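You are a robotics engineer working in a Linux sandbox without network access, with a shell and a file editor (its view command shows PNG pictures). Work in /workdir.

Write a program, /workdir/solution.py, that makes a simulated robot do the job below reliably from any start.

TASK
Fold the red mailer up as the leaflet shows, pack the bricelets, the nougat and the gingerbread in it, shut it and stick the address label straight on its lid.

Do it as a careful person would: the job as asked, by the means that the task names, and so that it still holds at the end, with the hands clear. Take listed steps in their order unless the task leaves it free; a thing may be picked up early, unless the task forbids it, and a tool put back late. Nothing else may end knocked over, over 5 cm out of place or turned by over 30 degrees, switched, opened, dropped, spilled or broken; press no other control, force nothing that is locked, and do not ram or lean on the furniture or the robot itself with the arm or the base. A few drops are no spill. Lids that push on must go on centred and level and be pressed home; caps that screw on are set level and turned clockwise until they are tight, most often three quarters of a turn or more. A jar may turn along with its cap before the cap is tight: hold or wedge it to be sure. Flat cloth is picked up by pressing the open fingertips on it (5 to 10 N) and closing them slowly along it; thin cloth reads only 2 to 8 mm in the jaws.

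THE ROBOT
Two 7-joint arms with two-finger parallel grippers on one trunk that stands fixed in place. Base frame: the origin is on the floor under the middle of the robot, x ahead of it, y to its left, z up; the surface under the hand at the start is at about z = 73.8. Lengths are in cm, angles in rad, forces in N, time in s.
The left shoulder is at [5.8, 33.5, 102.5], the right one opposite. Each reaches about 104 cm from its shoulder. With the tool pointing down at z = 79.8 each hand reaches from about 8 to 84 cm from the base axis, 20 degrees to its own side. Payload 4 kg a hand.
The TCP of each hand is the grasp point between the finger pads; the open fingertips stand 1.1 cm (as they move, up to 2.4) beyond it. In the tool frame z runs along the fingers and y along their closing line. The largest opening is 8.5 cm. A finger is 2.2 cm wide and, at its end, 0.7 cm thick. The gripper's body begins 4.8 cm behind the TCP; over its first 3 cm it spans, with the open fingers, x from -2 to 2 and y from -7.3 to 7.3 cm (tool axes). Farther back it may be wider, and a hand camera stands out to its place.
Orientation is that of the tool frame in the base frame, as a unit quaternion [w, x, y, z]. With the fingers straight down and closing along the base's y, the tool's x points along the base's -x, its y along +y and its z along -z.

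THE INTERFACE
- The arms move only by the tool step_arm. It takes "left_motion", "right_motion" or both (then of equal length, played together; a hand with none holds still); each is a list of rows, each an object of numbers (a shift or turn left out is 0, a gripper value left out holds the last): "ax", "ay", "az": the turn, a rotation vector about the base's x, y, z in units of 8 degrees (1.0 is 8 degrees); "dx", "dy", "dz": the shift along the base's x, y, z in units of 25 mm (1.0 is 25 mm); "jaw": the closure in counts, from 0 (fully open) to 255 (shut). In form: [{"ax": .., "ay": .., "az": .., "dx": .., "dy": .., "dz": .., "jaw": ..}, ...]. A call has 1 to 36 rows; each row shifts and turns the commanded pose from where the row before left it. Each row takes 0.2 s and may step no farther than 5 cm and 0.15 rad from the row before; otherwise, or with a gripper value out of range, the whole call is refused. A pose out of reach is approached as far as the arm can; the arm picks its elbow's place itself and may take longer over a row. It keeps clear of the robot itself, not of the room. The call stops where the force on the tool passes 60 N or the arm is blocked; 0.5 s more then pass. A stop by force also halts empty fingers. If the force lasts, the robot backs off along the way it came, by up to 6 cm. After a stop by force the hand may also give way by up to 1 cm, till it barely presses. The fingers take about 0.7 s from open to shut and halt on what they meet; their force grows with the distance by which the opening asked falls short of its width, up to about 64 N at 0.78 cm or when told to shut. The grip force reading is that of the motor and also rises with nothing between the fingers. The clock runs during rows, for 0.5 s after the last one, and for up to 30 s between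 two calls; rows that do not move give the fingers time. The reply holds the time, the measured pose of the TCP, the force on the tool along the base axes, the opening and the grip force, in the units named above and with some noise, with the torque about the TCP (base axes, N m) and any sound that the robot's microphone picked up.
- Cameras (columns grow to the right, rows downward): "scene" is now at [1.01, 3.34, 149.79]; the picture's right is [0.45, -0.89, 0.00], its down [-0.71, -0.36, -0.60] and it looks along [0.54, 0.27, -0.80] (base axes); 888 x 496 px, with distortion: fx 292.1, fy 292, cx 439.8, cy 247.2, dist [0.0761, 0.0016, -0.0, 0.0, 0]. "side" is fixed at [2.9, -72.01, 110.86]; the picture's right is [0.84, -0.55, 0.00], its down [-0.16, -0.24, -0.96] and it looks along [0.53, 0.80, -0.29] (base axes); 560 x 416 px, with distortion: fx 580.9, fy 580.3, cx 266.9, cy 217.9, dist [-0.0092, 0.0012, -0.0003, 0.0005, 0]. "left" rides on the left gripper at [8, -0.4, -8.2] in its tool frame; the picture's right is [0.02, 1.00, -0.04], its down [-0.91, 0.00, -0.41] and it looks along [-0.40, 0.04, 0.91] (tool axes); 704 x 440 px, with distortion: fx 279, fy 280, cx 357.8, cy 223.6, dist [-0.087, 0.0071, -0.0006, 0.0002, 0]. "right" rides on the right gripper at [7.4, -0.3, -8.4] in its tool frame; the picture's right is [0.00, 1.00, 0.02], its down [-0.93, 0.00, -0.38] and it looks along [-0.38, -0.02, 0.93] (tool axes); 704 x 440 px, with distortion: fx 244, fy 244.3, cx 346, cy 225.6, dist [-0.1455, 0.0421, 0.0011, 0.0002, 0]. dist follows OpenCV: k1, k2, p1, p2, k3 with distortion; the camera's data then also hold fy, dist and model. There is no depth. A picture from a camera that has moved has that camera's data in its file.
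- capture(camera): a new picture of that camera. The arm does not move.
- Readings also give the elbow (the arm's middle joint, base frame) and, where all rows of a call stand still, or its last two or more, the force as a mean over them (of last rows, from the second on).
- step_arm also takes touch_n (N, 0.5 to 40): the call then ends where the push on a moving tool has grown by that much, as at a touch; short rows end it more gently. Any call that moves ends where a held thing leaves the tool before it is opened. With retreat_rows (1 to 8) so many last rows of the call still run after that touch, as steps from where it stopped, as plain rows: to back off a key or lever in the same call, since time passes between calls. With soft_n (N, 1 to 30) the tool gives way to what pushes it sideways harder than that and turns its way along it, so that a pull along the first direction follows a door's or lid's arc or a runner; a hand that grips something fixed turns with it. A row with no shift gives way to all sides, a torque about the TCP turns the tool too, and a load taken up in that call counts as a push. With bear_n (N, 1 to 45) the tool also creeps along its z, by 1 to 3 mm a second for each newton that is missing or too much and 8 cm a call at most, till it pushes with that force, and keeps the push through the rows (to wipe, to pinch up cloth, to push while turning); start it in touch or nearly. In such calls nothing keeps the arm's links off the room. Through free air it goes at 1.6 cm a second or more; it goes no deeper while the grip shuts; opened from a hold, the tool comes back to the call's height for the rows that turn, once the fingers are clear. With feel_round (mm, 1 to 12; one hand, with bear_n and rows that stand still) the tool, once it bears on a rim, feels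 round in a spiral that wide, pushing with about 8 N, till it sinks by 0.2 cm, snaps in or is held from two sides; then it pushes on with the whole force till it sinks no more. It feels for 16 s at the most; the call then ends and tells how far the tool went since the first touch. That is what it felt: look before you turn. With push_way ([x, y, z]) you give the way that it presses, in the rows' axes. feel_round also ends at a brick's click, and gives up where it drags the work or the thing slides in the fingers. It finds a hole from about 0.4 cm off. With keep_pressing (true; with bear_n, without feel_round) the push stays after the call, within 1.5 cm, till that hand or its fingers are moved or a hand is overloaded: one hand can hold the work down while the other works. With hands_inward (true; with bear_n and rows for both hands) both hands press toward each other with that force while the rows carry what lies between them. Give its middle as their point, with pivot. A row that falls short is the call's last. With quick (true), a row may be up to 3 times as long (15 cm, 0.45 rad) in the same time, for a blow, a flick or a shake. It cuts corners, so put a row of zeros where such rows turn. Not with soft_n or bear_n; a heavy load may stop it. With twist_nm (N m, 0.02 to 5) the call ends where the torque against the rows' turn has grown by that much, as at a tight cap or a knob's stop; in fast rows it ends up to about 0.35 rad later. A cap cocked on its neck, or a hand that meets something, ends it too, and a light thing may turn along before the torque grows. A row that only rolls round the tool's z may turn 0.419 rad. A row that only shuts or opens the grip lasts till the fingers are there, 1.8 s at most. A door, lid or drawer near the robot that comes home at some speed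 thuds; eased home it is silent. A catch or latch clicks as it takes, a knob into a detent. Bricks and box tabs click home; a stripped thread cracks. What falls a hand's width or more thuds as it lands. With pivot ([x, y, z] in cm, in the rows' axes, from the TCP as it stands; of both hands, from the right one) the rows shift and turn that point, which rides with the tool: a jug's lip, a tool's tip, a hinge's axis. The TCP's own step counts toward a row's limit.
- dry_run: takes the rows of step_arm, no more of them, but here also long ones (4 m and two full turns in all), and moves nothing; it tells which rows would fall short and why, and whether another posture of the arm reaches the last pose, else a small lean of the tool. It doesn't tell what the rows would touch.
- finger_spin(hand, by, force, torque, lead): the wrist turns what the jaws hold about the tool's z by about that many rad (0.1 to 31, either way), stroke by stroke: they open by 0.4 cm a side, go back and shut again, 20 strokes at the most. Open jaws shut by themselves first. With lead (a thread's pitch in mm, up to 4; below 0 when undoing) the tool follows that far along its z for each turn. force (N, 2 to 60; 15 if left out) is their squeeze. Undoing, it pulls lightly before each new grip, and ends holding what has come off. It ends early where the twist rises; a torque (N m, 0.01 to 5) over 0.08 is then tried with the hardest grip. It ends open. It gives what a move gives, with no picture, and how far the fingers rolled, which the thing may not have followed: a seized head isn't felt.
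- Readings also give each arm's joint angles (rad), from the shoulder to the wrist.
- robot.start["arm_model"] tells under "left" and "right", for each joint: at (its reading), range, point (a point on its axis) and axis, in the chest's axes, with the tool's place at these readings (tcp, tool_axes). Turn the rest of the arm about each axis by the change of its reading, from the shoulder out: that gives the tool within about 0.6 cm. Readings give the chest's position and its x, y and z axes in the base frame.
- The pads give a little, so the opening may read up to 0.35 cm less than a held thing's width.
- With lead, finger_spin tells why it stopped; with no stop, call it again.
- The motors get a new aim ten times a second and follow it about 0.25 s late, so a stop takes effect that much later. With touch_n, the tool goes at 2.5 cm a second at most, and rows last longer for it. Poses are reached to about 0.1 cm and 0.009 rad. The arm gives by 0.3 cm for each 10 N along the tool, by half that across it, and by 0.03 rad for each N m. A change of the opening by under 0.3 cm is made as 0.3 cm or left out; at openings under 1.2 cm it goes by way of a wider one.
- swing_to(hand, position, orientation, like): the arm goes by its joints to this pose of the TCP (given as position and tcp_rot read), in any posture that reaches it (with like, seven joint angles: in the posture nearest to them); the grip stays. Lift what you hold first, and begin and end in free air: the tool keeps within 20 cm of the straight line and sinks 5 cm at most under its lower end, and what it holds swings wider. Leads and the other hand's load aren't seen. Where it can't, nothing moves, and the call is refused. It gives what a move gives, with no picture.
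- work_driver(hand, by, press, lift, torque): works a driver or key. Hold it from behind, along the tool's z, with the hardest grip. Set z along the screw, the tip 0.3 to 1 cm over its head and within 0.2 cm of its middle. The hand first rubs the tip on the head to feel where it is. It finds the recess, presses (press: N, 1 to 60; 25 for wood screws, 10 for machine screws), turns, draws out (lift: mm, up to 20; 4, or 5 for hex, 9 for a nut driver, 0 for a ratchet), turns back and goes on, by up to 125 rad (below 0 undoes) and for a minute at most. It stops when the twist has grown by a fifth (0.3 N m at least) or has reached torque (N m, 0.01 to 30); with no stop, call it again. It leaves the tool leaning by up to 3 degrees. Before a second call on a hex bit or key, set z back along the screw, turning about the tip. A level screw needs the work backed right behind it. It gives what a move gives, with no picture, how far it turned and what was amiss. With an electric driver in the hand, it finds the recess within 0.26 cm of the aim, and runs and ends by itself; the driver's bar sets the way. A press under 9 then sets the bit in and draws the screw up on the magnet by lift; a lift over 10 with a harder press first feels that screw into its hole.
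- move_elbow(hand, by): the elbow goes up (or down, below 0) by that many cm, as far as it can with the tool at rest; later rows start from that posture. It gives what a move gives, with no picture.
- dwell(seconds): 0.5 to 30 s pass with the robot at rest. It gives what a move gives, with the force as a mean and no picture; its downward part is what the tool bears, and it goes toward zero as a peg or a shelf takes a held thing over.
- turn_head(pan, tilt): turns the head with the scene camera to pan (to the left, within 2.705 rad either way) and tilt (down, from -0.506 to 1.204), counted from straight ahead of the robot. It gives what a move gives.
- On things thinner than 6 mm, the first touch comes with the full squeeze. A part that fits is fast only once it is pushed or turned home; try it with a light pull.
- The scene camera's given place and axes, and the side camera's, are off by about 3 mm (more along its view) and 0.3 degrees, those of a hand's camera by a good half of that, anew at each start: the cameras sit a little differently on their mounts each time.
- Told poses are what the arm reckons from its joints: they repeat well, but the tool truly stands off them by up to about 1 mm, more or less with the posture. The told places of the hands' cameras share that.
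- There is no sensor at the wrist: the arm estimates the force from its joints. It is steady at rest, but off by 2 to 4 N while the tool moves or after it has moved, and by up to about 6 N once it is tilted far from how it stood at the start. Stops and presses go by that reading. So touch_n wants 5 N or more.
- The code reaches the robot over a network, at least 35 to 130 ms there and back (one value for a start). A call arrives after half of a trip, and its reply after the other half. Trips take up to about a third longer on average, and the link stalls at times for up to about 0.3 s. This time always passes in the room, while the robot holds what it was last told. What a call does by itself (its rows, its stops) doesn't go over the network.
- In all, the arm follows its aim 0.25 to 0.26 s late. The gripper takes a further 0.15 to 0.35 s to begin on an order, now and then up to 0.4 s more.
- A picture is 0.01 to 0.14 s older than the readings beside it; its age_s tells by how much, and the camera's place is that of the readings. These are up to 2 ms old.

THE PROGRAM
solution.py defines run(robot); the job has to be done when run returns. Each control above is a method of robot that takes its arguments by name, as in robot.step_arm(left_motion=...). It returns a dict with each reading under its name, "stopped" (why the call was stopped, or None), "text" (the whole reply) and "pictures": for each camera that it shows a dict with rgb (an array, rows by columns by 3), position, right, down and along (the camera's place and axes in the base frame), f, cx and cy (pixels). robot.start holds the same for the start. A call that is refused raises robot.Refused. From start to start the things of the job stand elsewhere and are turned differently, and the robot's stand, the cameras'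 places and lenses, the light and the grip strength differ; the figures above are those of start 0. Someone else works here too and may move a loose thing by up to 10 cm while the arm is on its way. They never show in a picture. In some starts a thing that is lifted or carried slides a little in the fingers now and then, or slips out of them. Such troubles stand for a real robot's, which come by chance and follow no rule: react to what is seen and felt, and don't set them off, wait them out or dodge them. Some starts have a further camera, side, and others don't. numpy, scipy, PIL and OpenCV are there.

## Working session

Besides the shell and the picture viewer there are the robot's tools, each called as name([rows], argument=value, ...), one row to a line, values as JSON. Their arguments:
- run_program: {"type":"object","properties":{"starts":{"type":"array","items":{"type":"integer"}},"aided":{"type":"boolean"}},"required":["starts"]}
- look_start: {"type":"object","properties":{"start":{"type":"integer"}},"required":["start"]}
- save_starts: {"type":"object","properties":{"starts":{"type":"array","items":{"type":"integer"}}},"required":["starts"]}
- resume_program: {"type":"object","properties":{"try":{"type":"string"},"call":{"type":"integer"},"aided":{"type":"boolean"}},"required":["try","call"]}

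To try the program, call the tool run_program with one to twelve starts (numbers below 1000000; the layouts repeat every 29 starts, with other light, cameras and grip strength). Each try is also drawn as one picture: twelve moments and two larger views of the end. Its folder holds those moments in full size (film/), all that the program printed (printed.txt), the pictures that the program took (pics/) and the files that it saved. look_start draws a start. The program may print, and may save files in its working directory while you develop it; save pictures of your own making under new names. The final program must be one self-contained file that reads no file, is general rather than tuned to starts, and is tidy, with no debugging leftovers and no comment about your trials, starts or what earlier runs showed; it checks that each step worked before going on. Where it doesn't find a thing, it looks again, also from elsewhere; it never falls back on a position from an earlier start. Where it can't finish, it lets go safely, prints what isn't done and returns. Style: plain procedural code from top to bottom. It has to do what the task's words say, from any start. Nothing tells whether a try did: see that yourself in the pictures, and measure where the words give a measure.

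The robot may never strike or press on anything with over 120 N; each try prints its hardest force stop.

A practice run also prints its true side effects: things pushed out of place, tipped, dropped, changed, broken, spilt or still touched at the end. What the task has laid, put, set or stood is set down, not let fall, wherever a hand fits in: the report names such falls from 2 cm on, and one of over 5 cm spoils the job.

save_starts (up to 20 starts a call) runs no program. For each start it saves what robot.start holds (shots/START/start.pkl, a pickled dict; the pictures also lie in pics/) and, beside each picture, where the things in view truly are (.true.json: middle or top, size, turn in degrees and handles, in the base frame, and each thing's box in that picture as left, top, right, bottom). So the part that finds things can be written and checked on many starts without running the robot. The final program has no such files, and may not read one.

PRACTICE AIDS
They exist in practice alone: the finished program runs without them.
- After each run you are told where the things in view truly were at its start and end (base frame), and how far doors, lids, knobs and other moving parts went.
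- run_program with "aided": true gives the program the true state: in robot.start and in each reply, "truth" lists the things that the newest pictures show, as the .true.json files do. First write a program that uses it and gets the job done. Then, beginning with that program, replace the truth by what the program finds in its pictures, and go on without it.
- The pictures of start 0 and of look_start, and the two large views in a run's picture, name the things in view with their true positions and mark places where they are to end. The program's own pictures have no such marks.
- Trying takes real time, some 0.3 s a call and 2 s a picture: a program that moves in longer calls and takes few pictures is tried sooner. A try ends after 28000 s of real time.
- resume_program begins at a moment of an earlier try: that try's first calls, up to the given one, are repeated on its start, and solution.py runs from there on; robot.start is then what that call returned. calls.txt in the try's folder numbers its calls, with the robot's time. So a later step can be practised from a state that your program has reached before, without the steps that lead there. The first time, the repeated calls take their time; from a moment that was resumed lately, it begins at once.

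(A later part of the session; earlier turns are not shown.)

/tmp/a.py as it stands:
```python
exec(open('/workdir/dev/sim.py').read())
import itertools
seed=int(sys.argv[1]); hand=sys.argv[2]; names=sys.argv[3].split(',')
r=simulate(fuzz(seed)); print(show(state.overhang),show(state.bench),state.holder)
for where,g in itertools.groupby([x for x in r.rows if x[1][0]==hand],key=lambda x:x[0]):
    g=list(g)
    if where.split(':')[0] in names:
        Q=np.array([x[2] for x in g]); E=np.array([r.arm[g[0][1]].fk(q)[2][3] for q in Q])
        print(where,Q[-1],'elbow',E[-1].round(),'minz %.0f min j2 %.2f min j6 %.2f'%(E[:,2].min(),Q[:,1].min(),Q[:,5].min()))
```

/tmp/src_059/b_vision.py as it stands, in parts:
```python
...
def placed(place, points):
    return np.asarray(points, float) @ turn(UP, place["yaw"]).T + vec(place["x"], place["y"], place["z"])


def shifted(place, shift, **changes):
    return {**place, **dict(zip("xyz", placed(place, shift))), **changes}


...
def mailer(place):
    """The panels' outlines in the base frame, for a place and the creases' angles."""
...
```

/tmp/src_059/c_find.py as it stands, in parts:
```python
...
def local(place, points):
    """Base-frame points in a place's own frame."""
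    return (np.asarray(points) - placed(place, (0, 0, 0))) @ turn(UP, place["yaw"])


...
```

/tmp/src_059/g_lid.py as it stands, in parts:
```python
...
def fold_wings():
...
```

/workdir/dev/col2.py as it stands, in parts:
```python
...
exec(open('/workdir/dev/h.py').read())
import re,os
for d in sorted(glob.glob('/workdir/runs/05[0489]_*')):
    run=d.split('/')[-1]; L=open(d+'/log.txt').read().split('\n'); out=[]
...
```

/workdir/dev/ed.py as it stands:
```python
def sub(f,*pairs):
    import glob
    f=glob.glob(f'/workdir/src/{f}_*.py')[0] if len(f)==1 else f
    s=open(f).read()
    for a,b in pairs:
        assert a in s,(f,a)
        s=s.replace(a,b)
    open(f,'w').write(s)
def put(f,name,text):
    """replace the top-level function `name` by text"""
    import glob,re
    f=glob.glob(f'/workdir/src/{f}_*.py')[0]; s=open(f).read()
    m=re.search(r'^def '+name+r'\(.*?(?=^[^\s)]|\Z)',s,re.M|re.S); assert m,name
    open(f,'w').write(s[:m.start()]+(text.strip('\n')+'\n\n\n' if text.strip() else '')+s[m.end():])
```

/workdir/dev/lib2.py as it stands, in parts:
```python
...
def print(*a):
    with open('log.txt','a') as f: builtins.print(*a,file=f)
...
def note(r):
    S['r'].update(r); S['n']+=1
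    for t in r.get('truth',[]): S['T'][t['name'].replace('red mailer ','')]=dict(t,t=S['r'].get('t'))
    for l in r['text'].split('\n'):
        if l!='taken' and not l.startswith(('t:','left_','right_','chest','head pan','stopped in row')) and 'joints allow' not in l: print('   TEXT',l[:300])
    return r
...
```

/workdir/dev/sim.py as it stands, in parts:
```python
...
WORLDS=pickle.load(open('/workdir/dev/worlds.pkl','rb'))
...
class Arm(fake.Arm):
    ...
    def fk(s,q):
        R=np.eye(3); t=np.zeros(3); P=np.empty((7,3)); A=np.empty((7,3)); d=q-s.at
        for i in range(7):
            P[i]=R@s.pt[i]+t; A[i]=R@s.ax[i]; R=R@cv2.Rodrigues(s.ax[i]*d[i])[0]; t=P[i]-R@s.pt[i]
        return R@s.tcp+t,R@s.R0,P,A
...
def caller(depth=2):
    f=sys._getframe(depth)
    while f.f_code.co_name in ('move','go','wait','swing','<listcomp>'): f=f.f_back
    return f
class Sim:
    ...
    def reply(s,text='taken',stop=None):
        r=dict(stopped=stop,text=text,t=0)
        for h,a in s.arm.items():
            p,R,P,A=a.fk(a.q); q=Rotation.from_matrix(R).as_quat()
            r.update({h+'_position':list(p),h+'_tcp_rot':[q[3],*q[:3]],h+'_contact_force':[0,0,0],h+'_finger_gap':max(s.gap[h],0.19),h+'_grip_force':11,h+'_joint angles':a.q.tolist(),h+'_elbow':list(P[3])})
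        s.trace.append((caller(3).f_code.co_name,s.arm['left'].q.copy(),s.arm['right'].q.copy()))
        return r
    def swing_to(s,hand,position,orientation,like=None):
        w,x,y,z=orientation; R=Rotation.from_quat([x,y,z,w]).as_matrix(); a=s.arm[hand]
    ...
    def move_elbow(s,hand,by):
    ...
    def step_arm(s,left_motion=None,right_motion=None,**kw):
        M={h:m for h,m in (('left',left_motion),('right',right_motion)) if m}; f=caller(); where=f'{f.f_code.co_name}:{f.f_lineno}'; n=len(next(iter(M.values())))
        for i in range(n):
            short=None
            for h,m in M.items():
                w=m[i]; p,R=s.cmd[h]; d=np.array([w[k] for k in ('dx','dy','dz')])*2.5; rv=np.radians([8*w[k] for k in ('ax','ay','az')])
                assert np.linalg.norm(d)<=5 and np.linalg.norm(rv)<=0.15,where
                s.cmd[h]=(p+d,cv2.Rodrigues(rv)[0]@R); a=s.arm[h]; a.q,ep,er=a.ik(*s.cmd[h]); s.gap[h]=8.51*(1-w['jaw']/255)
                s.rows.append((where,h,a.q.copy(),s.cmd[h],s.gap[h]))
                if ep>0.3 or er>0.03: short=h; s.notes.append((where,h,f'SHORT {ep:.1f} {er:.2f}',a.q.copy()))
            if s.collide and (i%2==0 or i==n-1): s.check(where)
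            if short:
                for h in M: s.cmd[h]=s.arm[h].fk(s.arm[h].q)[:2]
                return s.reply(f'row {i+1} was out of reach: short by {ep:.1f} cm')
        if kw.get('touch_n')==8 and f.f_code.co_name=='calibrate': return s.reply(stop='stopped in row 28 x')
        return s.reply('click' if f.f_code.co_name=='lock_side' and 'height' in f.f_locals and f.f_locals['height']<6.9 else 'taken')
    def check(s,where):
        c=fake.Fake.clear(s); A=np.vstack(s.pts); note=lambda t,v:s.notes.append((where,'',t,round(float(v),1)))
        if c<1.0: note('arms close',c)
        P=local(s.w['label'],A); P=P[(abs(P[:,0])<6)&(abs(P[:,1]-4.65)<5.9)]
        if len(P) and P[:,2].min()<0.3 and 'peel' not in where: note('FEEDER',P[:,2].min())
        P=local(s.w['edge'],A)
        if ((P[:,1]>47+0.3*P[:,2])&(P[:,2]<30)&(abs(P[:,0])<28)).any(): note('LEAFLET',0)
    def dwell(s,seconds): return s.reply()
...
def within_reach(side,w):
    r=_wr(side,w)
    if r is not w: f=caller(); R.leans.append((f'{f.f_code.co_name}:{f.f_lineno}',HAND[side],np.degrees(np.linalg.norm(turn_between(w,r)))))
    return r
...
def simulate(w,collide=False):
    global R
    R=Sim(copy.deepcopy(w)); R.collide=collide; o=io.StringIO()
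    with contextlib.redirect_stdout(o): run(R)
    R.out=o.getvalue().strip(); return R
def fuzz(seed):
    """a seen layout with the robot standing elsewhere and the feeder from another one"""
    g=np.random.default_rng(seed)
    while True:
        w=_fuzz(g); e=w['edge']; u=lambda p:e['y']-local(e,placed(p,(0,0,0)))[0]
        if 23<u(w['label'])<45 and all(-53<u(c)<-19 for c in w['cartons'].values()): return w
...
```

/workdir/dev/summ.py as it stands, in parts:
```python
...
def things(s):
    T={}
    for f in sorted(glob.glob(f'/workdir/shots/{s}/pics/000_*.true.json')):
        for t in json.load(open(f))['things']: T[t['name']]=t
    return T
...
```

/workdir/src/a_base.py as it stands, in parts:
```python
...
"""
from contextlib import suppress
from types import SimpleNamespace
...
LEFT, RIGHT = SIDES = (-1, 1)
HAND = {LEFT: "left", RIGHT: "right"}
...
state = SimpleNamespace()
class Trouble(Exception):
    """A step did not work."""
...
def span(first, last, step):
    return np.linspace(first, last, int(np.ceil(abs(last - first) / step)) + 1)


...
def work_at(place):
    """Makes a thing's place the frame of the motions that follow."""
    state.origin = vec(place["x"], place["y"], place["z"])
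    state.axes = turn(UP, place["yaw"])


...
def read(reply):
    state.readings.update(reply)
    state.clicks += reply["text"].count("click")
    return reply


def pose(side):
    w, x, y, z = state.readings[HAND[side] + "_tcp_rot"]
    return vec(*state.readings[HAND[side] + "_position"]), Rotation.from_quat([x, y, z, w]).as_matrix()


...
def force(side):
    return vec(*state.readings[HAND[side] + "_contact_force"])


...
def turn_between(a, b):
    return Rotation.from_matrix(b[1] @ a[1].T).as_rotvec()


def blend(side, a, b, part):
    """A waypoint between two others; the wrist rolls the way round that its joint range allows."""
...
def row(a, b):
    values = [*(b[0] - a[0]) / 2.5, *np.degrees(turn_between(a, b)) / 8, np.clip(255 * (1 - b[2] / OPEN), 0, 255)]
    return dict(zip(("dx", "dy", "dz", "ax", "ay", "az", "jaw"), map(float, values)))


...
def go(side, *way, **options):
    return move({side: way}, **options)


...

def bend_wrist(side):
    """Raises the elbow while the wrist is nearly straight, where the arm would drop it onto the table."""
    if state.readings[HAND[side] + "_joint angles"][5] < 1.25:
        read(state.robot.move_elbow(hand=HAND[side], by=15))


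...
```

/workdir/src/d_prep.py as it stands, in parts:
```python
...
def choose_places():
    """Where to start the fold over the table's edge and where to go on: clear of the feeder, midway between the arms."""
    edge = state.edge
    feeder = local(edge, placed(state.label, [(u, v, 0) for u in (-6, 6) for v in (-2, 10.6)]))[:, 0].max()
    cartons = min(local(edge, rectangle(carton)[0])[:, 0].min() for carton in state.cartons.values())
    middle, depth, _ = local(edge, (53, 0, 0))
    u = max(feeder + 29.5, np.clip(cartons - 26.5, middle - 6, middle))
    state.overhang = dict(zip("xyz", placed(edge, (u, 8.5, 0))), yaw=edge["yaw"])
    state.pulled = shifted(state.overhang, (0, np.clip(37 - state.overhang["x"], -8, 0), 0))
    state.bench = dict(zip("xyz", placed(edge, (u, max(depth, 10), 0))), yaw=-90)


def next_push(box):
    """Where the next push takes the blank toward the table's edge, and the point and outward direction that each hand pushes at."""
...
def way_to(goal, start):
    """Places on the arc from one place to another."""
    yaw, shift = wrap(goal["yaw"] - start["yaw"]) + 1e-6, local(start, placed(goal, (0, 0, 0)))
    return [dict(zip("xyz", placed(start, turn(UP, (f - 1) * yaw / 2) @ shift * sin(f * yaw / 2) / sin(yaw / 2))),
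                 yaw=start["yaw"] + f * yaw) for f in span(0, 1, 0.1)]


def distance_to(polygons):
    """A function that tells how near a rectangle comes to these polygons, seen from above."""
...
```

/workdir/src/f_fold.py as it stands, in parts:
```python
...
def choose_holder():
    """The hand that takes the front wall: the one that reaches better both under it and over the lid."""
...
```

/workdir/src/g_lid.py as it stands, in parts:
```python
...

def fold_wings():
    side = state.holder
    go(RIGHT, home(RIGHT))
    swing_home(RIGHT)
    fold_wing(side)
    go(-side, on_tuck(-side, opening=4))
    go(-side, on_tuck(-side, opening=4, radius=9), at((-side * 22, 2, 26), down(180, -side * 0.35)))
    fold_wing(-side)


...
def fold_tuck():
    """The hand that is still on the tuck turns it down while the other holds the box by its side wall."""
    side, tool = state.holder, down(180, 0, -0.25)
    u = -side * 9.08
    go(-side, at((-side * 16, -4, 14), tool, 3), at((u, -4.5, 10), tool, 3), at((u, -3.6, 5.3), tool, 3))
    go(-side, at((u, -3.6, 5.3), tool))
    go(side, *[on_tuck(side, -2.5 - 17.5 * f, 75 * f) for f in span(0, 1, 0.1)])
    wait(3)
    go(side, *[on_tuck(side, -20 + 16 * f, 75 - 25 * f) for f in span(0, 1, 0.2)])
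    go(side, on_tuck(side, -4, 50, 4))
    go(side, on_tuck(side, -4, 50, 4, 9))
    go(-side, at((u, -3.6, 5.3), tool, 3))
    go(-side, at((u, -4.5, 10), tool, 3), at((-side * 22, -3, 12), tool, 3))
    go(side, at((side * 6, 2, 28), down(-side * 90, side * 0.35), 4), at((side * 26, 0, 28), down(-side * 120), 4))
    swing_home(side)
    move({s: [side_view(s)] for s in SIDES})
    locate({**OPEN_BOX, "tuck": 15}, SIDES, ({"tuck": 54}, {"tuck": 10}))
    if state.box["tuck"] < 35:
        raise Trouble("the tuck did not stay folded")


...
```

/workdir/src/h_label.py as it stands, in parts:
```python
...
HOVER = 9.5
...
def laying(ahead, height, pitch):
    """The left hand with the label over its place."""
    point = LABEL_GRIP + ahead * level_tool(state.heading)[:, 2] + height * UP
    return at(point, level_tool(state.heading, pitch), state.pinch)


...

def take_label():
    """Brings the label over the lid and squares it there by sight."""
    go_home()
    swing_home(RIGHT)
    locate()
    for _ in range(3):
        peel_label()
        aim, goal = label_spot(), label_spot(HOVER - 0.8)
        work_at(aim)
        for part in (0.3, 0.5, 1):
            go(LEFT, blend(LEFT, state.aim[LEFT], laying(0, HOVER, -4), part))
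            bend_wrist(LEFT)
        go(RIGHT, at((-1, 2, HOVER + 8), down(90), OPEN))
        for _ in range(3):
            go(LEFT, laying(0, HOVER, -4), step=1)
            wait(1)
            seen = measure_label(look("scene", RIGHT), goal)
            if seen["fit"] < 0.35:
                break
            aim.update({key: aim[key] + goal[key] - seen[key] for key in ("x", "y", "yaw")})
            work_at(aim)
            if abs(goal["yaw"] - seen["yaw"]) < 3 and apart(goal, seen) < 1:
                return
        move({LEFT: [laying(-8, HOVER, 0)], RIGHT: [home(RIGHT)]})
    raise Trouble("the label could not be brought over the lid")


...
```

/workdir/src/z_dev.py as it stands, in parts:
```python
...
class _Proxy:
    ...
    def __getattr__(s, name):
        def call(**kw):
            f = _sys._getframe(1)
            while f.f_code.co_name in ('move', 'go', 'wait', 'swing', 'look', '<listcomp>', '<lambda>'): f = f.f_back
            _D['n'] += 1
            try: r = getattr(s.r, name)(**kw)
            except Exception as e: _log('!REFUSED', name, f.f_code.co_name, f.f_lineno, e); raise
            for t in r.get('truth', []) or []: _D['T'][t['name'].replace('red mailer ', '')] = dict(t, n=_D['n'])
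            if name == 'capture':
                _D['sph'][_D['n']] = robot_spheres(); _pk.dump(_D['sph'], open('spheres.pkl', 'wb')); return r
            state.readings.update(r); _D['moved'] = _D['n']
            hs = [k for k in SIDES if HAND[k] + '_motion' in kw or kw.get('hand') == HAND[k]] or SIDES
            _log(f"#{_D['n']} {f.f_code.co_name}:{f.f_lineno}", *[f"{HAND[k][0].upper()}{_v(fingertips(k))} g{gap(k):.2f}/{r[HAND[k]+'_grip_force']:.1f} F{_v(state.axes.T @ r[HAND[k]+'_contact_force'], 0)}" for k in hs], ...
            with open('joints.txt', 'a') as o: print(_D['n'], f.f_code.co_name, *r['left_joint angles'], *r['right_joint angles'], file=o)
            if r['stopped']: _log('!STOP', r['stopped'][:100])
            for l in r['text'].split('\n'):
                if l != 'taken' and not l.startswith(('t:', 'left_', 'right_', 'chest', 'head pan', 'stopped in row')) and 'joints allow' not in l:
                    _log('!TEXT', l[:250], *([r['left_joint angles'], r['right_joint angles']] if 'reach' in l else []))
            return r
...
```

```bash
cd /workdir && python3 - <<'E'
import sys; sys.path.insert(0,'dev')
from ed import *
put('a','move','''
def subdivide(paths, step, turn_step):
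    """Each hand's way in rows, and the row in which each waypoint is reached."""
    ways, ends = {side: [state.aim[side]] for side in paths}, []
    for goals in zip(*[[within_reach(side, goal) for goal in path] for side, path in paths.items()]):
        count = 1
        for side, goal in zip(paths, goals):
            last = ways[side][-1]
            rates = [turn_between(blend(side, last, goal, f), blend(side, last, goal, f + 0.1)) for f in (0, 0.45, 0.9)]
            count = max(count, np.linalg.norm(goal[0] - last[0]) / step,
                        10 * np.linalg.norm(rates, axis=1).max() / turn_step)
        for side, goal in zip(paths, goals):
            last = ways[side][-1]
            ways[side] += [blend(side, last, goal, f) for f in span(0, 1, 1 / count)[1:]]
        ends.append(len(ways[side]) - 1)
    return ways, ends


def move(paths, step=4.0, turn_step=0.13, **options):
    """Leads one or both hands through their waypoints. Tells whether a touch ended it."""
    ways, ends = subdivide(paths, step, turn_step)
    done = 0
    while done < max(ends, default=0):
        count = min(36, ends[-1] - done)
        rows = {}
        for side, way in ways.items():
            points = [state.aim[side]] + way[done + 1:done + 1 + count]
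            rows[HAND[side] + "_motion"] = [row(a, b) for a, b in zip(points, points[1:])]
        reply = read(state.robot.step_arm(**rows, **options))
        stop, short = reply["stopped"] or "", reply["text"].partition("out of reach")[2]
        last_row = re.search(r"row (\\d+)", stop + short)
        done += np.clip(int(last_row[1]), 1, count) if last_row else count
        for side, way in ways.items():
            tcp, tool, opening = way[done]
            if stop or short:
                tcp, tool = pose(side)
            elif np.linalg.norm(force(side)) < 4:
                tcp = (tcp + pose(side)[0]) / 2
            state.aim[side] = tcp, tool, opening
        if stop and "left the tool" not in stop:
            if "touch_n" in options:
                return True
            raise Trouble("the arm was " + stop)
        if short:
            missed = np.searchsorted(ends, done)
            if any(np.linalg.norm(way[ends[missed]][0] - pose(side)[0]) > 3 for side, way in ways.items()):
                raise Trouble("a pose is out of reach")
            return move({side: path[missed + 1:] for side, path in paths.items()}, step, turn_step, **options)
    return False
''')
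sub('a',("from contextlib","import re\nfrom contextlib"))
sub('dev/sim.py',("        if c<1.0: note","""        for h,a in s.arm.items():
            p,Rm,P,_=a.fk(a.q); L=np.vstack([np.linspace(P[2],P[3],6),np.linspace(P[3],P[5],8),np.linspace(P[5],p,8)])
            d=np.linalg.norm(L-(0,0,148),axis=1).min(); t=np.linalg.norm(L[L[:,2]<125][:,:2],axis=1).min()
            if d<30: note('head<%d'%(d//3*3+3),d)
            if t<24: note('trunk<%d'%(t//3*3+3),t)
        if c<1.0: note"""),("s.collide and (i%2==0 or i==n-1)","s.collide and (i%4==0 or i==n-1)"))
E
(time C=1 PRE="fuzz=lambda s:WORLDS[s]" dev/fz 0 19) 2>&1
```

```text
LEAFLET set_back:152  1 x 36..36 y -6..-6 [8]
LEAFLET set_back:153  1 x 36..36 y -6..-6 [8]
arms tuck_in:107  19 x 35..53 y -12..5 [0, 1, 2, 3]
head<18 fold_tuck:72  10 x 35..50 y -12..5 [0, 1, 2, 3]
head<18 fold_tuck:73  3 x 35..44 y -12..-5 [4, 14, 15]
head<18 fold_tuck:74  7 x 35..52 y -12..5 [1, 3, 4, 12]
head<18 fold_tuck:75  6 x 35..52 y -12..5 [3, 4, 12, 14]
head<18 fold_tuck:76  6 x 35..52 y -12..5 [3, 4, 12, 14]
head<21 fold_tuck:70  13 x 35..52 y -7..5 [0, 1, 2, 3]
head<21 fold_tuck:72  14 x 35..52 y -12..5 [0, 1, 2, 5]
head<21 fold_tuck:73  11 x 35..52 y -7..5 [0, 1, 2, 3]
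head<21 fold_tuck:74  8 x 35..50 y -7..3 [0, 1, 2, 5]
head<21 fold_tuck:75  8 x 35..50 y -7..3 [0, 1, 2, 5]
head<21 fold_tuck:76  8 x 35..50 y -7..3 [0, 1, 2, 5]
head<21 hook_front:99  1 x 35..35 y -5..-5 [4]
head<24 fold_tuck:70  9 x 35..53 y -12..5 [3, 4, 6, 10]
head<24 fold_tuck:72  5 x 35..53 y -0..2 [6, 10, 11, 17]
head<24 fold_tuck:73  3 x 35..53 y -0..2 [6, 17, 18]
head<24 fold_tuck:74  4 x 35..53 y -0..2 [6, 11, 17, 18]
head<24 fold_tuck:75  1 x 35..35 y 2..2 [18]
head<24 fold_tuck:76  1 x 35..35 y 2..2 [18]
head<24 hook_front:98  2 x 35..37 y -5..-0 [4, 17]
head<24 hook_front:99  2 x 35..37 y -5..-0 [4, 17]
head<27 fold_tuck:70  11 x 35..52 y -12..3 [0, 1, 2, 5]
head<27 fold_tuck:72  1 x 53..53 y 0..0 [10]
head<27 fold_tuck:73  2 x 36..53 y -0..0 [10, 11]
head<27 fold_tuck:74  4 x 36..53 y -0..1 [6, 10, 11, 17]
head<27 fold_tuck:75  4 x 36..53 y -0..1 [6, 10, 11, 17]
head<27 fold_tuck:76  4 x 36..53 y -0..1 [6, 10, 11, 17]
head<27 fold_tuck:77  4 x 38..44 y -12..5 [3, 14, 15, 16]
head<27 hook_front:100  4 x 35..37 y -6..2 [4, 8, 17, 18]
head<27 hook_front:98  3 x 35..37 y -6..2 [8, 17, 18]
head<27 hook_front:99  4 x 35..37 y -6..2 [4, 8, 17, 18]
head<27 pinch_front:77  2 x 35..36 y -6..-5 [4, 8]
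head<27 tuck_in:109  1 x 42..42 y -12..-12 [14]
head<30 fold_tuck:70  7 x 35..53 y -5..2 [2, 6, 10, 11]
head<30 fold_tuck:72  7 x 35..53 y -5..2 [2, 6, 10, 11]
head<30 fold_tuck:77  10 x 35..52 y -7..3 [0, 1, 2, 4]
head<30 hook_front:100  6 x 35..45 y -6..5 [2, 3, 8, 11]
head<30 hook_front:98  2 x 38..45 y -5..5 [2, 3]
head<30 hook_front:99  5 x 35..45 y -6..5 [2, 3, 8, 17]
head<30 pinch_front:77  6 x 35..38 y -6..5 [3, 4, 8, 11]
head<30 tuck_in:109  2 x 42..44 y -12..-10 [14, 15]
head<30 tuck_in:110  1 x 42..42 y -12..-12 [14]
head<30 tuck_in:111  1 x 42..42 y -12..-12 [14]
j2<0.1 pick r 1 x 35..35 y -5..-5 [4]
limit j4 hook_front:98 r 1 x 37..37 y -0..-0 [17]
limit j6 peel_label:36 l 1 x 46..46 y -7..-7 [1]
trunk<12 fold_tuck:70  7 x 35..48 y -5..5 [0, 2, 3, 4]
trunk<12 fold_tuck:72  5 x 35..48 y -10..3 [0, 2, 5, 7]
trunk<12 hook_front:98  5 x 35..36 y -6..3 [0, 4, 8, 11]
trunk<12 hook_front:99  1 x 35..35 y 3..3 [0]
trunk<15 fold_tuck:70  5 x 35..52 y -7..2 [1, 9, 12, 13]
trunk<15 fold_tuck:72  2 x 35..49 y -2..2 [13, 18]
trunk<15 hook_front:100  5 x 35..36 y -6..3 [0, 4, 8, 11]
trunk<15 hook_front:98  6 x 35..38 y -6..5 [3, 4, 8, 11]
trunk<15 hook_front:99  5 x 35..36 y -6..3 [0, 4, 8, 11]
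trunk<15 pinch_front:77  3 x 35..36 y -6..3 [0, 8, 18]
trunk<18 fold_tuck:70  9 x 35..53 y -6..3 [0, 2, 5, 6]
trunk<18 fold_tuck:72  9 x 35..53 y -12..5 [1, 3, 4, 6]
trunk<18 fold_tuck:73  2 x 42..44 y -12..-10 [14, 15]
trunk<18 hook_front:100  4 x 35..38 y -6..5 [0, 3, 8, 17]
trunk<18 hook_front:98  3 x 37..42 y -12..5 [3, 14, 17]
trunk<18 hook_front:99  7 x 35..38 y -6..5 [0, 3, 4, 8]
trunk<18 pinch_front:77  3 x 35..37 y -5..-0 [4, 11, 17]
trunk<21 fold_tuck:70  2 x 35..36 y -0..2 [11, 18]
trunk<21 fold_tuck:72  9 x 35..50 y -10..3 [0, 2, 4, 5]
trunk<21 fold_tuck:73  1 x 35..35 y -5..-5 [4]
trunk<21 fold_tuck:74  2 x 42..44 y -12..-10 [14, 15]
trunk<21 fold_tuck:75  2 x 42..44 y -12..-10 [14, 15]
trunk<21 fold_tuck:76  2 x 42..44 y -12..-10 [14, 15]
trunk<21 hook_front:100  5 x 35..42 y -12..2 [4, 11, 14, 17]
trunk<21 hook_front:98  8 x 35..46 y -12..5 [0, 1, 2, 4]
trunk<21 hook_front:99  11 x 35..45 y -12..5 [0, 2, 3, 4]
trunk<21 pinch_front:77  6 x 35..42 y -12..5 [0, 3, 8, 11]
trunk<24 fold_tuck:70  4 x 36..53 y -0..1 [6, 10, 11, 17]
trunk<24 fold_tuck:72  12 x 35..52 y -7..5 [0, 1, 2, 3]
trunk<24 fold_tuck:73  11 x 35..52 y -7..5 [0, 1, 2, 3]
trunk<24 fold_tuck:74  10 x 35..52 y -7..5 [0, 1, 3, 4]
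trunk<24 fold_tuck:75  1 x 43..43 y 5..5 [16]
trunk<24 fold_tuck:76  1 x 43..43 y 5..5 [16]
trunk<24 hook_front:100  6 x 38..46 y -10..5 [1, 2, 3, 5]
trunk<24 hook_front:98  7 x 35..46 y -10..5 [1, 3, 8, 11]
trunk<24 hook_front:99  12 x 35..46 y -12..5 [1, 2, 3, 4]
trunk<24 pinch_front:77  7 x 35..45 y -10..5 [2, 4, 5, 8]
trunk<3 fold_tuck:70  2 x 42..44 y -12..-10 [14, 15]
trunk<3 fold_tuck:72  2 x 42..44 y -12..-10 [14, 15]
trunk<6 fold_tuck:70  3 x 35..44 y -12..-5 [4, 14, 15]
trunk<6 fold_tuck:72  1 x 35..35 y -5..-5 [4]
trunk<9 fold_tuck:70  6 x 36..52 y -7..5 [1, 3, 8, 9]
trunk<9 fold_tuck:72  7 x 36..52 y -12..5 [1, 3, 8, 9]
asides 1.105263157894737

real	0m32.259s
user	1m1.073s
sys	0m0.079s
```

```bash
cd /workdir && sed -i 's/r=simulate(fuzz(seed))/r=simulate(fuzz(seed) if seed>=0 else WORLDS[-seed])/' /tmp/a.py && cp /tmp/a.py dev/tr.py; python3 dev/tr.py -15 l fold_tuck; grep fold_tuck runs/059_start15/joints.txt | cut -d' ' -f1-9
```

```text
x=44.49 y=-10.06 z=73.43 yaw=-96.00 x=51.86 y=-10.83 z=73.43 yaw=-90.00 -1
fold_tuck:70 [ 1.72  1.39  1.37  2.15  0.11 -0.73  0.04] elbow [  1.  -8. 109.] minz 109 min j2 0.50 min j6 -0.73
fold_tuck:72 [ 1.52  0.69  1.03  2.01  0.84 -0.28 -0.09] elbow [  8.   6. 135.] minz 109 min j2 0.69 min j6 -0.73
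fold_tuck:73 [ 1.52  0.7   1.03  2.    0.84 -0.29 -0.09] elbow [  8.   6. 134.] minz 134 min j2 0.70 min j6 -0.29
fold_tuck:74 [ 1.67  0.55  1.11  2.09  0.86 -0.19 -0.06] elbow [  5.  11. 138.] minz 136 min j2 0.55 min j6 -0.25
fold_tuck:77 [-0.    0.53 -0.65  1.29  0.31  1.43  1.48] elbow [ 27.  34. 139.] minz 136 min j2 0.34 min j6 0.12
fold_tuck:79 [ 0.11  0.63 -0.09  1.7  -0.45  0.8  -1.43] elbow [ 31.  31. 137.] minz 137 min j2 0.51 min j6 0.80
290 fold_tuck 0.255 0.894 -0.684 0.885 0.26 1.285 0.878
291 fold_tuck 0.255 0.895 -0.684 0.883 0.26 1.286 0.878
292 fold_tuck 1.674 1.333 1.319 2.154 0.086 -0.792 0.141
293 fold_tuck 1.676 1.335 1.319 2.152 0.084 -0.787 0.141
294 fold_tuck 1.475 0.672 0.977 1.997 0.773 -0.284 0.023
295 fold_tuck 1.457 0.668 0.956 1.991 0.784 -0.278 0.017
296 fold_tuck 1.597 0.525 1.031 2.08 0.787 -0.188 0.066
297 fold_tuck 1.599 0.525 1.033 2.08 0.787 -0.19 0.066
298 fold_tuck 1.599 0.525 1.033 2.082 0.785 -0.19 0.066
299 fold_tuck -0.007 0.557 -0.663 1.244 0.335 1.445 1.504
301 fold_tuck 0.106 0.639 -0.084 1.646 -0.435 0.845 -1.3
302 fold_tuck 0.124 0.651 -0.059 1.644 -0.469 0.845 -1.396
```

```bash
cd /workdir && ls runs/059_start15 runs/059_start15/film; grep "STEP 1[12]" runs/059_start15/log.txt | cut -c1-50
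```

```text
runs/059_start15:
calls.txt
film
film.png
joints.txt
log.txt
pics
printed.txt
solution.py
spheres.pkl
state0.pkl
state1.pkl
state10.pkl
state11.pkl
state12.pkl
state13.pkl
state14.pkl
state2.pkl
state3.pkl
state4.pkl
state5.pkl
state6.pkl
state7.pkl
state8.pkl
state9.pkl

runs/059_start15/film:
00_0s.png
01_54s.png
02_76s.png
03_118s.png
04_221s.png
05_286s.png
06_365s.png
07_422s.png
08_524s.png
09_601s.png
10_697s.png
11_711s.png
STEP 11 fold_tuck () call 289 t 523.8 [0.255, 0.89
STEP 12 shut_lid () call 305 t 561.1 [0.124, 0.651
```

View /workdir/runs/059_start15/film.png

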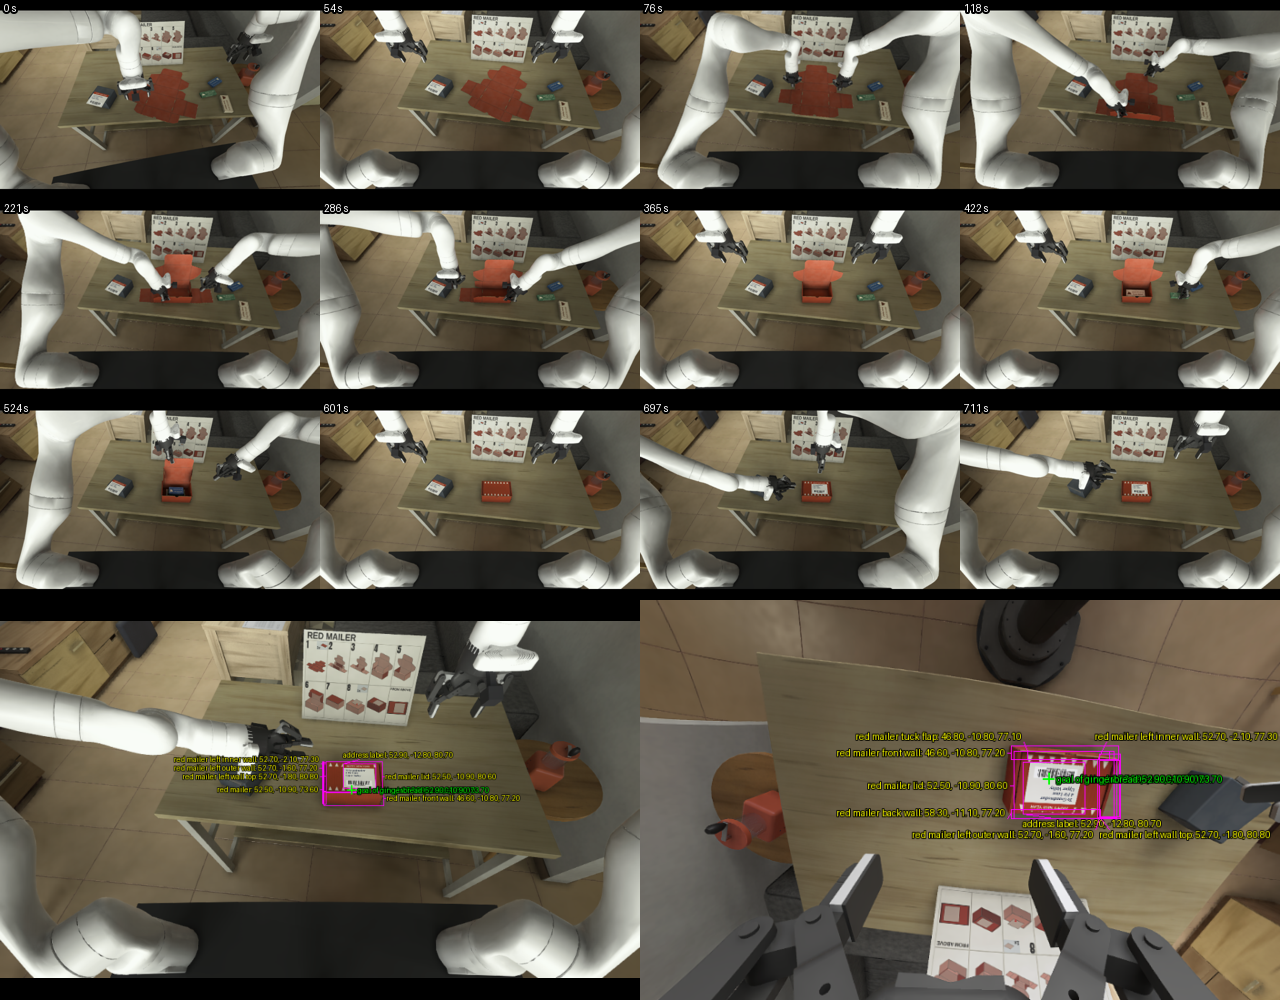

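```bash
cd /workdir && cat > dev/pre_lid.py <<'E'
def _no(*a): pass
def make_room(): choose_places(); choose_holder(); state.box.update(state.bench); work_at(state.box)
def calibrate(): state.box=dict(R.w['box']); state.table=R.w['table']
raise_front=crease_back=set_back=first_side=second_side=pack=take_label=lay_label=_no
E
cat > /tmp/b.py <<'E'
exec(open('/workdir/dev/sim.py').read()); exec(open('/workdir/dev/pre_lid.py').read())
_ft=fold_tuck
def fold_tuck():
    if BY: read(state.robot.move_elbow(hand=HAND[state.holder],by=-BY))
    _ft()
def make_room(): state.holder=LEFT; state.box.update(x=53,y=YY,yaw=-90); work_at(state.box)
for BY in (0,5,10,15):
  for YY in (-14,-7,0,7,14):
    r=simulate(WORLDS[1]); g=[x for x in r.rows if x[1]=='left' and x[0].startswith('fold_tuck')]
    Q=np.array([x[2] for x in g]); E=np.array([r.arm['left'].fk(q)[2][3] for q in Q]); lim=r.arm['left'].lim
    print(BY,YY,'elbow y %.0f..%.0f zmin %.0f'%(E[:,1].min(),E[:,1].max(),E[:,2].min()),'j6min %.2f'%Q[:,5].min(),'margin %.2f'%np.minimum(Q-lim[:,0],lim[:,1]-Q).min(),'j2min %.2f'%Q[:,1].min(),r.out[:20],{w:round(a) for w,h,a in r.leans if a>1})
E
python3 /tmp/b.py
```

```text
0 -14 elbow y -8..47 zmin 107 j6min -0.63 margin 0.48 j2min 0.38 The mailer is folded {'subdivide:182': 5}
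0 -7 elbow y -7..47 zmin 115 j6min -0.86 margin 0.31 j2min 0.29 The mailer is folded {}
0 0 elbow y -1..47 zmin 125 j6min -1.15 margin 0.16 j2min 0.20 The mailer is folded {}
0 7 elbow y 13..51 zmin 131 j6min -1.41 margin 0.05 j2min 0.16 The mailer is folded {}
0 14 elbow y 33..57 zmin 130 j6min -1.25 margin 0.04 j2min 0.16 The mailer is folded {'subdivide:182': 7}
5 -14 elbow y 17..47 zmin 123 j6min 0.69 margin 0.39 j2min 0.52 The mailer is folded {'subdivide:182': 5}
5 -7 elbow y 22..47 zmin 125 j6min 0.46 margin 0.35 j2min 0.39 The mailer is folded {}
5 0 elbow y 28..47 zmin 127 j6min 0.23 margin 0.20 j2min 0.27 The mailer is folded {}
5 7 elbow y 27..47 zmin 125 j6min -1.39 margin 0.02 j2min 0.15 The mailer is folded {}
5 14 elbow y 25..50 zmin 129 j6min -1.40 margin 0.00 j2min 0.11 The mailer is folded {'subdivide:182': 7}
10 -14 elbow y 23..47 zmin 118 j6min 0.83 margin 0.15 j2min 0.52 The mailer is folded {'subdivide:182': 5}
10 -7 elbow y 27..47 zmin 120 j6min 0.86 margin 0.25 j2min 0.51 The mailer is folded {}
10 0 elbow y 34..50 zmin 121 j6min 0.75 margin 0.20 j2min 0.51 The mailer is folded {}
10 7 elbow y 40..54 zmin 119 j6min 0.54 margin 0.09 j2min 0.51 The mailer is folded {}
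10 14 elbow y 43..58 zmin 118 j6min 0.31 margin 0.06 j2min 0.50 The mailer is folded {'subdivide:182': 7}
15 -14 elbow y 24..47 zmin 108 j6min 0.83 margin 0.00 j2min 0.52 The mailer is folded {'subdivide:182': 5}
15 -7 elbow y 31..47 zmin 114 j6min 0.86 margin 0.03 j2min 0.51 The mailer is folded {}
15 0 elbow y 36..51 zmin 114 j6min 0.91 margin 0.09 j2min 0.51 The mailer is folded {}
15 7 elbow y 40..56 zmin 112 j6min 0.98 margin 0.09 j2min 0.51 The mailer is folded {}
15 14 elbow y 43..61 zmin 110 j6min 0.96 margin 0.06 j2min 0.52 The mailer is folded {'subdivide:182': 7}
```

```bash
cd /workdir && python3 - <<'E'
import sys; sys.path.insert(0,'dev')
from ed import *
put('a','bend_wrist','''
def shift_elbow(side, upward):
    read(state.robot.move_elbow(hand=HAND[side], by=upward))
''')
sub('h',('''        for part in (0.3, 0.5, 1):
            go(LEFT, blend(LEFT, state.aim[LEFT], laying(0, HOVER, -4), part))
            bend_wrist(LEFT)
''','''        carry_label()
'''),('''def take_label():''','''def carry_label():
    """Carries the label to the lid in stages, with the elbow high enough to keep the wrist bent."""
    for part in (0.3, 0.5, 1):
        go(LEFT, blend(LEFT, state.aim[LEFT], laying(0, HOVER, -4), part))
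        if state.readings["left_joint angles"][5] < 1.25:
            shift_elbow(LEFT, 15)


def take_label():'''))
sub('g',('''def fold_wings():
    side = state.holder
''','''def fold_wings():
    side = state.holder = RIGHT if state.box["y"] > 0 else LEFT
'''),('''    u = -side * 9.08
''','''    u = -side * 9.08
    shift_elbow(side, -10)
'''))
sub('dev/sim.py',("('move','go','wait','swing','<listcomp>')","('move','go','wait','swing','<listcomp>','subdivide','shift_elbow')"))
sub('z',("'look', '<listcomp>'","'look', 'shift_elbow', '<listcomp>'"))
E
cat > /tmp/b.py <<'E'
exec(open('/workdir/dev/sim.py').read())
print(list(things(0)))
for s in range(12):
    for n,t in things(s).items():
        if 'leaf' in n: print(s,local(WORLDS[s]['edge'],t['centre']),t['size'],round(t['yaw']-WORLDS[s]['edge']['yaw']),t.get('tilt'))
E
python3 /tmp/b.py
```

```text
['red mailer', 'bricelets', 'red mailer inside', 'nougat', 'gingerbread', 'address label', 'red mailer left back ear', 'red mailer left outer wall', 'red mailer left wall top', 'red mailer left lid wing', 'red mailer left inner wall', 'label feeder', 'red mailer back wall', 'red mailer right inner wall', 'red mailer lid', 'red mailer right wall top']
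```

```bash
cd /workdir && python3 - <<'E'
import sys; sys.path.insert(0,'dev')
from ed import *
sub('dev/sim.py',("if d<30: note","if d<21: note"),("            if t<24: note('trunk<%d'%(t//3*3+3),t)\n","""            b=np.linalg.norm(np.maximum(abs(L[6:]-(0,0,80))-(15,38,7),0),axis=1).min()
            if b<9: note('beam<%d'%(b//3*3+3),b)
"""),
("if ((P[:,1]>47+0.3*P[:,2])&(P[:,2]<30)&(abs(P[:,0])<28)).any(): note('LEAFLET',0)","d=((P[:,1]-47-0.3*P[:,2])*((P[:,2]<30)&(abs(P[:,0])<28))).max()\n        if d>0: note('LEAFLET%d'%d,0)"))
E
(time C=1 dev/fz 200 330) 2>&1 | grep -v "lean>3"
```

```text
FEEDER raise_flap:229  1 x 47..47 y -3..-3 [298]
FEEDER slide_blank:26  2 x 50..53 y -12..-7 [204, 304]
FEEDER slide_blank:28  3 x 45..53 y -12..-1 [204, 252, 304]
FEEDER slide_blank:29  3 x 45..53 y -12..-1 [204, 252, 304]
LEAFLET0 set_back:152  4 x 34..36 y -10..1 [237, 240, 313, 317]
LEAFLET0 set_back:153  4 x 34..36 y -10..1 [237, 240, 313, 317]
LEAFLET1 set_back:152  3 x 34..35 y -9..3 [219, 276, 284]
LEAFLET1 set_back:153  3 x 34..35 y -9..3 [219, 276, 284]
LEAFLET2 set_back:152  1 x 35..35 y -10..-10 [299]
LEAFLET2 set_back:153  1 x 35..35 y -10..-10 [299]
arms tuck_in:108  130 x 34..54 y -15..7 [200, 201, 202, 203]
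beam<3 hook_front:98  18 x 34..38 y -12..5 [205, 215, 219, 233]
beam<3 hook_front:99  15 x 34..36 y -10..5 [215, 219, 233, 236]
beam<6 hook_front:100  8 x 34..36 y -10..5 [219, 233, 240, 276]
beam<6 hook_front:98  32 x 34..42 y -15..6 [205, 212, 215, 219]
beam<6 hook_front:99  30 x 34..40 y -15..6 [205, 212, 215, 219]
beam<6 pinch_front:77  6 x 34..36 y -10..3 [219, 240, 276, 284]
beam<9 hook_front:100  19 x 34..38 y -12..5 [205, 215, 219, 233]
beam<9 hook_front:98  39 x 35..44 y -13..6 [203, 205, 211, 221]
beam<9 hook_front:99  59 x 34..44 y -15..6 [203, 205, 211, 212]
beam<9 peel_label:36  1 x 35..35 y -10..-10 [299]
beam<9 peel_label:37  1 x 35..35 y -10..-10 [299]
beam<9 peel_label:39  1 x 35..35 y -10..-10 [299]
beam<9 peel_label:40  1 x 35..35 y -10..-10 [299]
beam<9 peel_label:44  1 x 35..35 y -10..-10 [299]
beam<9 pick:74  2 x 34..36 y -6..1 [233, 313]
beam<9 pick:86  1 x 34..34 y -6..-6 [233]
beam<9 pinch_front:77  18 x 34..38 y -12..5 [205, 215, 219, 233]
head<21 hook_front:98  1 x 34..34 y -6..-6 [233]
head<21 hook_front:99  1 x 34..34 y -6..-6 [233]
lean>8 gauge:51 r 1 x 51..51 y 6..6 [323]
lean>8 pick:74 r 1 x 51..51 y 6..6 [323]
lean>8 pick:86 r 1 x 51..51 y 6..6 [323]
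lean>8 pick:88 r 1 x 51..51 y 6..6 [323]
lean>8 set_aside:101 r 1 x 51..51 y 6..6 [323]
lean>8 set_aside:103 r 1 x 51..51 y 6..6 [323]
limit j5 hook_front:100 r 2 x 35..40 y -2..5 [283, 316]
limit j5 hook_front:98 r 2 x 35..40 y -2..5 [283, 316]
limit j5 hook_front:99 r 2 x 35..40 y -2..5 [283, 316]
limit j5 lay_label:94 l 1 x 51..51 y -12..-12 [242]
limit j5 lay_label:98 l 1 x 51..51 y -12..-12 [242]
limit j5 lay_label:99 l 1 x 51..51 y -12..-12 [242]
limit j6 peel_label:36 l 5 x 35..46 y 1..6 [218, 255, 268, 311]
limit j7 fold_ears:183 r 6 x 51..54 y -12..-6 [242, 245, 281, 293]
limit j7 fold_ears:184 r 2 x 51..53 y -8..-6 [281, 293]
limit j7 peel_label:31 l 2 x 35..38 y 4..4 [215, 220]
limit j7 set_back:152 r 4 x 51..54 y -13..-9 [214, 242, 304, 318]
limit j7 stand_back_wall:207 r 6 x 51..54 y -12..-6 [242, 245, 281, 293]
asides 1.1923076923076923

real	3m49.207s
user	7m17.568s
sys	0m0.228s
```

```bash
cd /workdir && cat > /tmp/b.py <<'E'
exec(open('/workdir/dev/sim.py').read())
print(things(0)['label feeder'])
def clear(w):
    vars(state).update(copy.deepcopy(w)); choose_places(); F=shifted(w['label'],(0,4.65,0),length=12,width=11.8)
    way=[state.box]
    while goal:=next_push(way[-1])[0]: way+=way_to(goal,way[-1])
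    d=lambda ws:float(distance_to([p for pl in ws for p in mailer({**pl})])(F))
    return d(way[:1]),d(way),d(way_to(state.overhang,way[-1])),local(state.overhang,placed(way[-1],(0,0,0)))[0]
print(np.array([clear(w) for w in WORLDS.values()]).T.round(1))
for s in (204,252,304,298): print(s,np.round(clear(fuzz(s)),1))
A=np.array([clear(fuzz(s)) for s in range(300)]); m=A[:,0]>1; print(m.mean(),(A[m,1]<0.3).mean(),(A[m,2]<0.3).mean())
E
python3 /tmp/b.py
```

```text
{'name': 'label feeder', 'centre': [51.4, 42.2, 77.5], 'size': [12.0, 11.8, 7.5], 'yaw': -64.0, 'tilt': 0, 'foot_top_z': [73.8, 81.3], 'box': [129, 177, 204, 228]}
[[ 3.   2.7 11.2  9.6  4.4  4.8  6.3  5.1  8.1  5.4  1.8  5.8  9.7  6.2  9.8  5.8  5.6  5.2  4.7]
 [ 3.   2.7  9.3  9.6  4.4  4.7  6.3  5.1  8.   5.4  1.   5.8  6.5  6.   6.9  5.4  5.6  5.2  4.7]
 [ 8.6  4.7  7.5 11.3 10.2  6.9  9.9 10.2  6.4  5.2  6.5  7.   6.5 10.6  6.   7.3  6.   9.5  6.5]
 [-7.2 -7.4  3.1  0.1  0.  -0.  -0.9  0.   2.9  0.4  0.   1.2 -0.  -1.3  0.4  0.  -1.7  0.  -2.2]]
204 [ 0.5  0.5  3.5 -2.6]
252 [ 0.   0.   0.  -7.1]
304 [ 1.1  1.   3.5 -2.6]
298 [5.2 5.2 5.5 0.4]
0.9033333333333333 0.0 0.0
```

```bash
cd /workdir && python3 - <<'E'
import sys; sys.path.insert(0,'dev')
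from ed import *
sub('d',("max(depth, 10)","np.clip(depth, 10, 26)"))
E
grep -n -B9 -A8 "crack" runs/059_start16/log.txt | sed 's/ | (.*//' | cut -c1-170 | head -40; cat dev/grips dev/x_exp.py; ls -d runs/05[123]*
```

```text
35-#38 pick:864 R(40.4 -11.0 0.1) g6.51/0.1 F(-0 1 1)
36-#39 gauge:825 R(40.4 -11.0 -0.1) g5.85/0.0 F(-0 1 1)
37-#40 gauge:827 R(39.9 -10.5 -0.1) g5.85/0.1 F(0 -0 -1)
38-=bricelets x=44.98 y=-33.58 z=74.64 length=12.4 width=5.10 yaw=146.6 fit=1.00 | err (-0.2 0.1 0.7) -0.4 [12.5, 5.2, 1.7] t0
39-#42 gauge:827 R(41.1 -11.7 -0.0) g5.85/0.0 F(-2 0 1)
40-=bricelets x=44.43 y=-34.45 z=74.64 length=12.4 width=5.09 yaw=147.1 fit=0.88 | err (-0.2 0.0 0.7) 0.1 [12.5, 5.2, 1.7] t0
41-#44 squeeze:838 R(40.8 -11.5 -0.2) g5.43/0.0 F(-0 -0 -0)
42-#45 squeeze:839 R(40.8 -11.5 -0.3) g4.89/0.0 F(-1 -1 1)
43-!STOP stopped in row 1 (right hand): the held thing left the tool; the commanded pose is now the measured 
44:!TEXT heard: crack
45-#46 squeeze:838 R(40.8 -11.4 -0.2) g5.19/0.1 F(-1 -0 -1)
46-#47 squeeze:839 R(40.8 -11.4 -0.3) g4.68/0.0 F(-1 -0 -1)
47-#48 squeeze:838 R(40.9 -11.4 -0.2) g5.01/0.1 F(-1 0 -0)
48-#49 squeeze:839 R(40.9 -11.4 -0.3) g4.47/0.0 F(-1 1 -0)
49-#50 pick:866 R(40.7 -11.6 2.3) g4.47/0.1 F(-1 1 -2)
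50-#51 pick:869 R(40.7 -11.5 2.8) g6.60/0.2 F(-1 1 -2)
51-#52 pick:870 R(40.8 -11.5 11.8) g6.60/0.1 F(-1 2 -2)
52-#53 pick:850 R(36.2 -15.2 11.3) g8.49/0.0 F(-2 1 0)
#!/usr/bin/env python3
import sys,re,glob
for f in sorted(glob.glob(f'/workdir/runs/{sys.argv[1]}_*/log.txt')):
    print(f.split('start')[1][:-8],end=':'); last=None
    for l in open(f):
        if l[:4] in('=bri','=nou','=gin'):
            m=re.search(r'\[\S+ (\S+),',l); last=l[1]+(m[1] if m else '')
        elif ' squeeze:' in l:
            if last: print(' |',last,end=' '); last=None
            print(re.search(r'g(\S+/\S+)',l)[1].replace('/0.0','').replace('/0.1',''),end=' ')
        elif 'heard' in l and 'click' not in l: print('<'+l[6:].strip()+'>',end=' ')
        elif 'peel_label' in l and 0<float(re.search(r' g(\S+)/',l)[1])+.01<0.5: print('L'+re.search(r' g(\S+/\S+)',l)[1],end=' ')
    print()

def make_room():
    import random
    work_at(state.box); rnd = random.Random(1)
    for name in CARTONS:
        s = pick(name); W = s['width']
        go(RIGHT, over_carton(s, 0.4, state.aim[RIGHT][2]))
        W = min(W, gap(RIGHT) + 0.06); off = 0
        for k in range(110):
            d, step, pre, row = rnd.choice((0.08, 0.15, 0.22, 0.29)), rnd.choice((0.35, 0.6, 1.3)), rnd.choice('ctn'), rnd.choice('jm')
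            G = W - d + step; play = (G - W) / 2; way = -1 if off > 0 else 1
            go(RIGHT, here(RIGHT, opening=G))
            if pre != 'c':
                off += way * (play + 0.15 if pre == 't' else 0.7 * play)
                go(RIGHT, over_carton(shifted(s, (0, off, 0), yaw=s['yaw'] + rnd.uniform(-1.5, 1.5)), 0.4, G), step=0.4)
            t, g0 = state.readings['t'], gap(RIGHT)
            go(RIGHT, here(RIGHT, (0, 0, 0 if row == 'j' else 0.06 * (1 if fingertips(RIGHT)[2] < 0.4 else -1)), W - d))
            F = state.readings['right_grip_force']; tx = state.readings['text']
            _log('EXP', name, d, step, pre, row, f"{W - d:.2f} {g0:.2f} {gap(RIGHT):.2f} {F:.1f} {state.readings['t'] - t:.1f}", int('crack' in tx or 'left the tool' in tx))
            if F < 0.5 and d > 0.2: W -= 0.15


runs/051_start30
runs/051_start4
runs/051_start5
runs/052_start2
runs/053_start2
```

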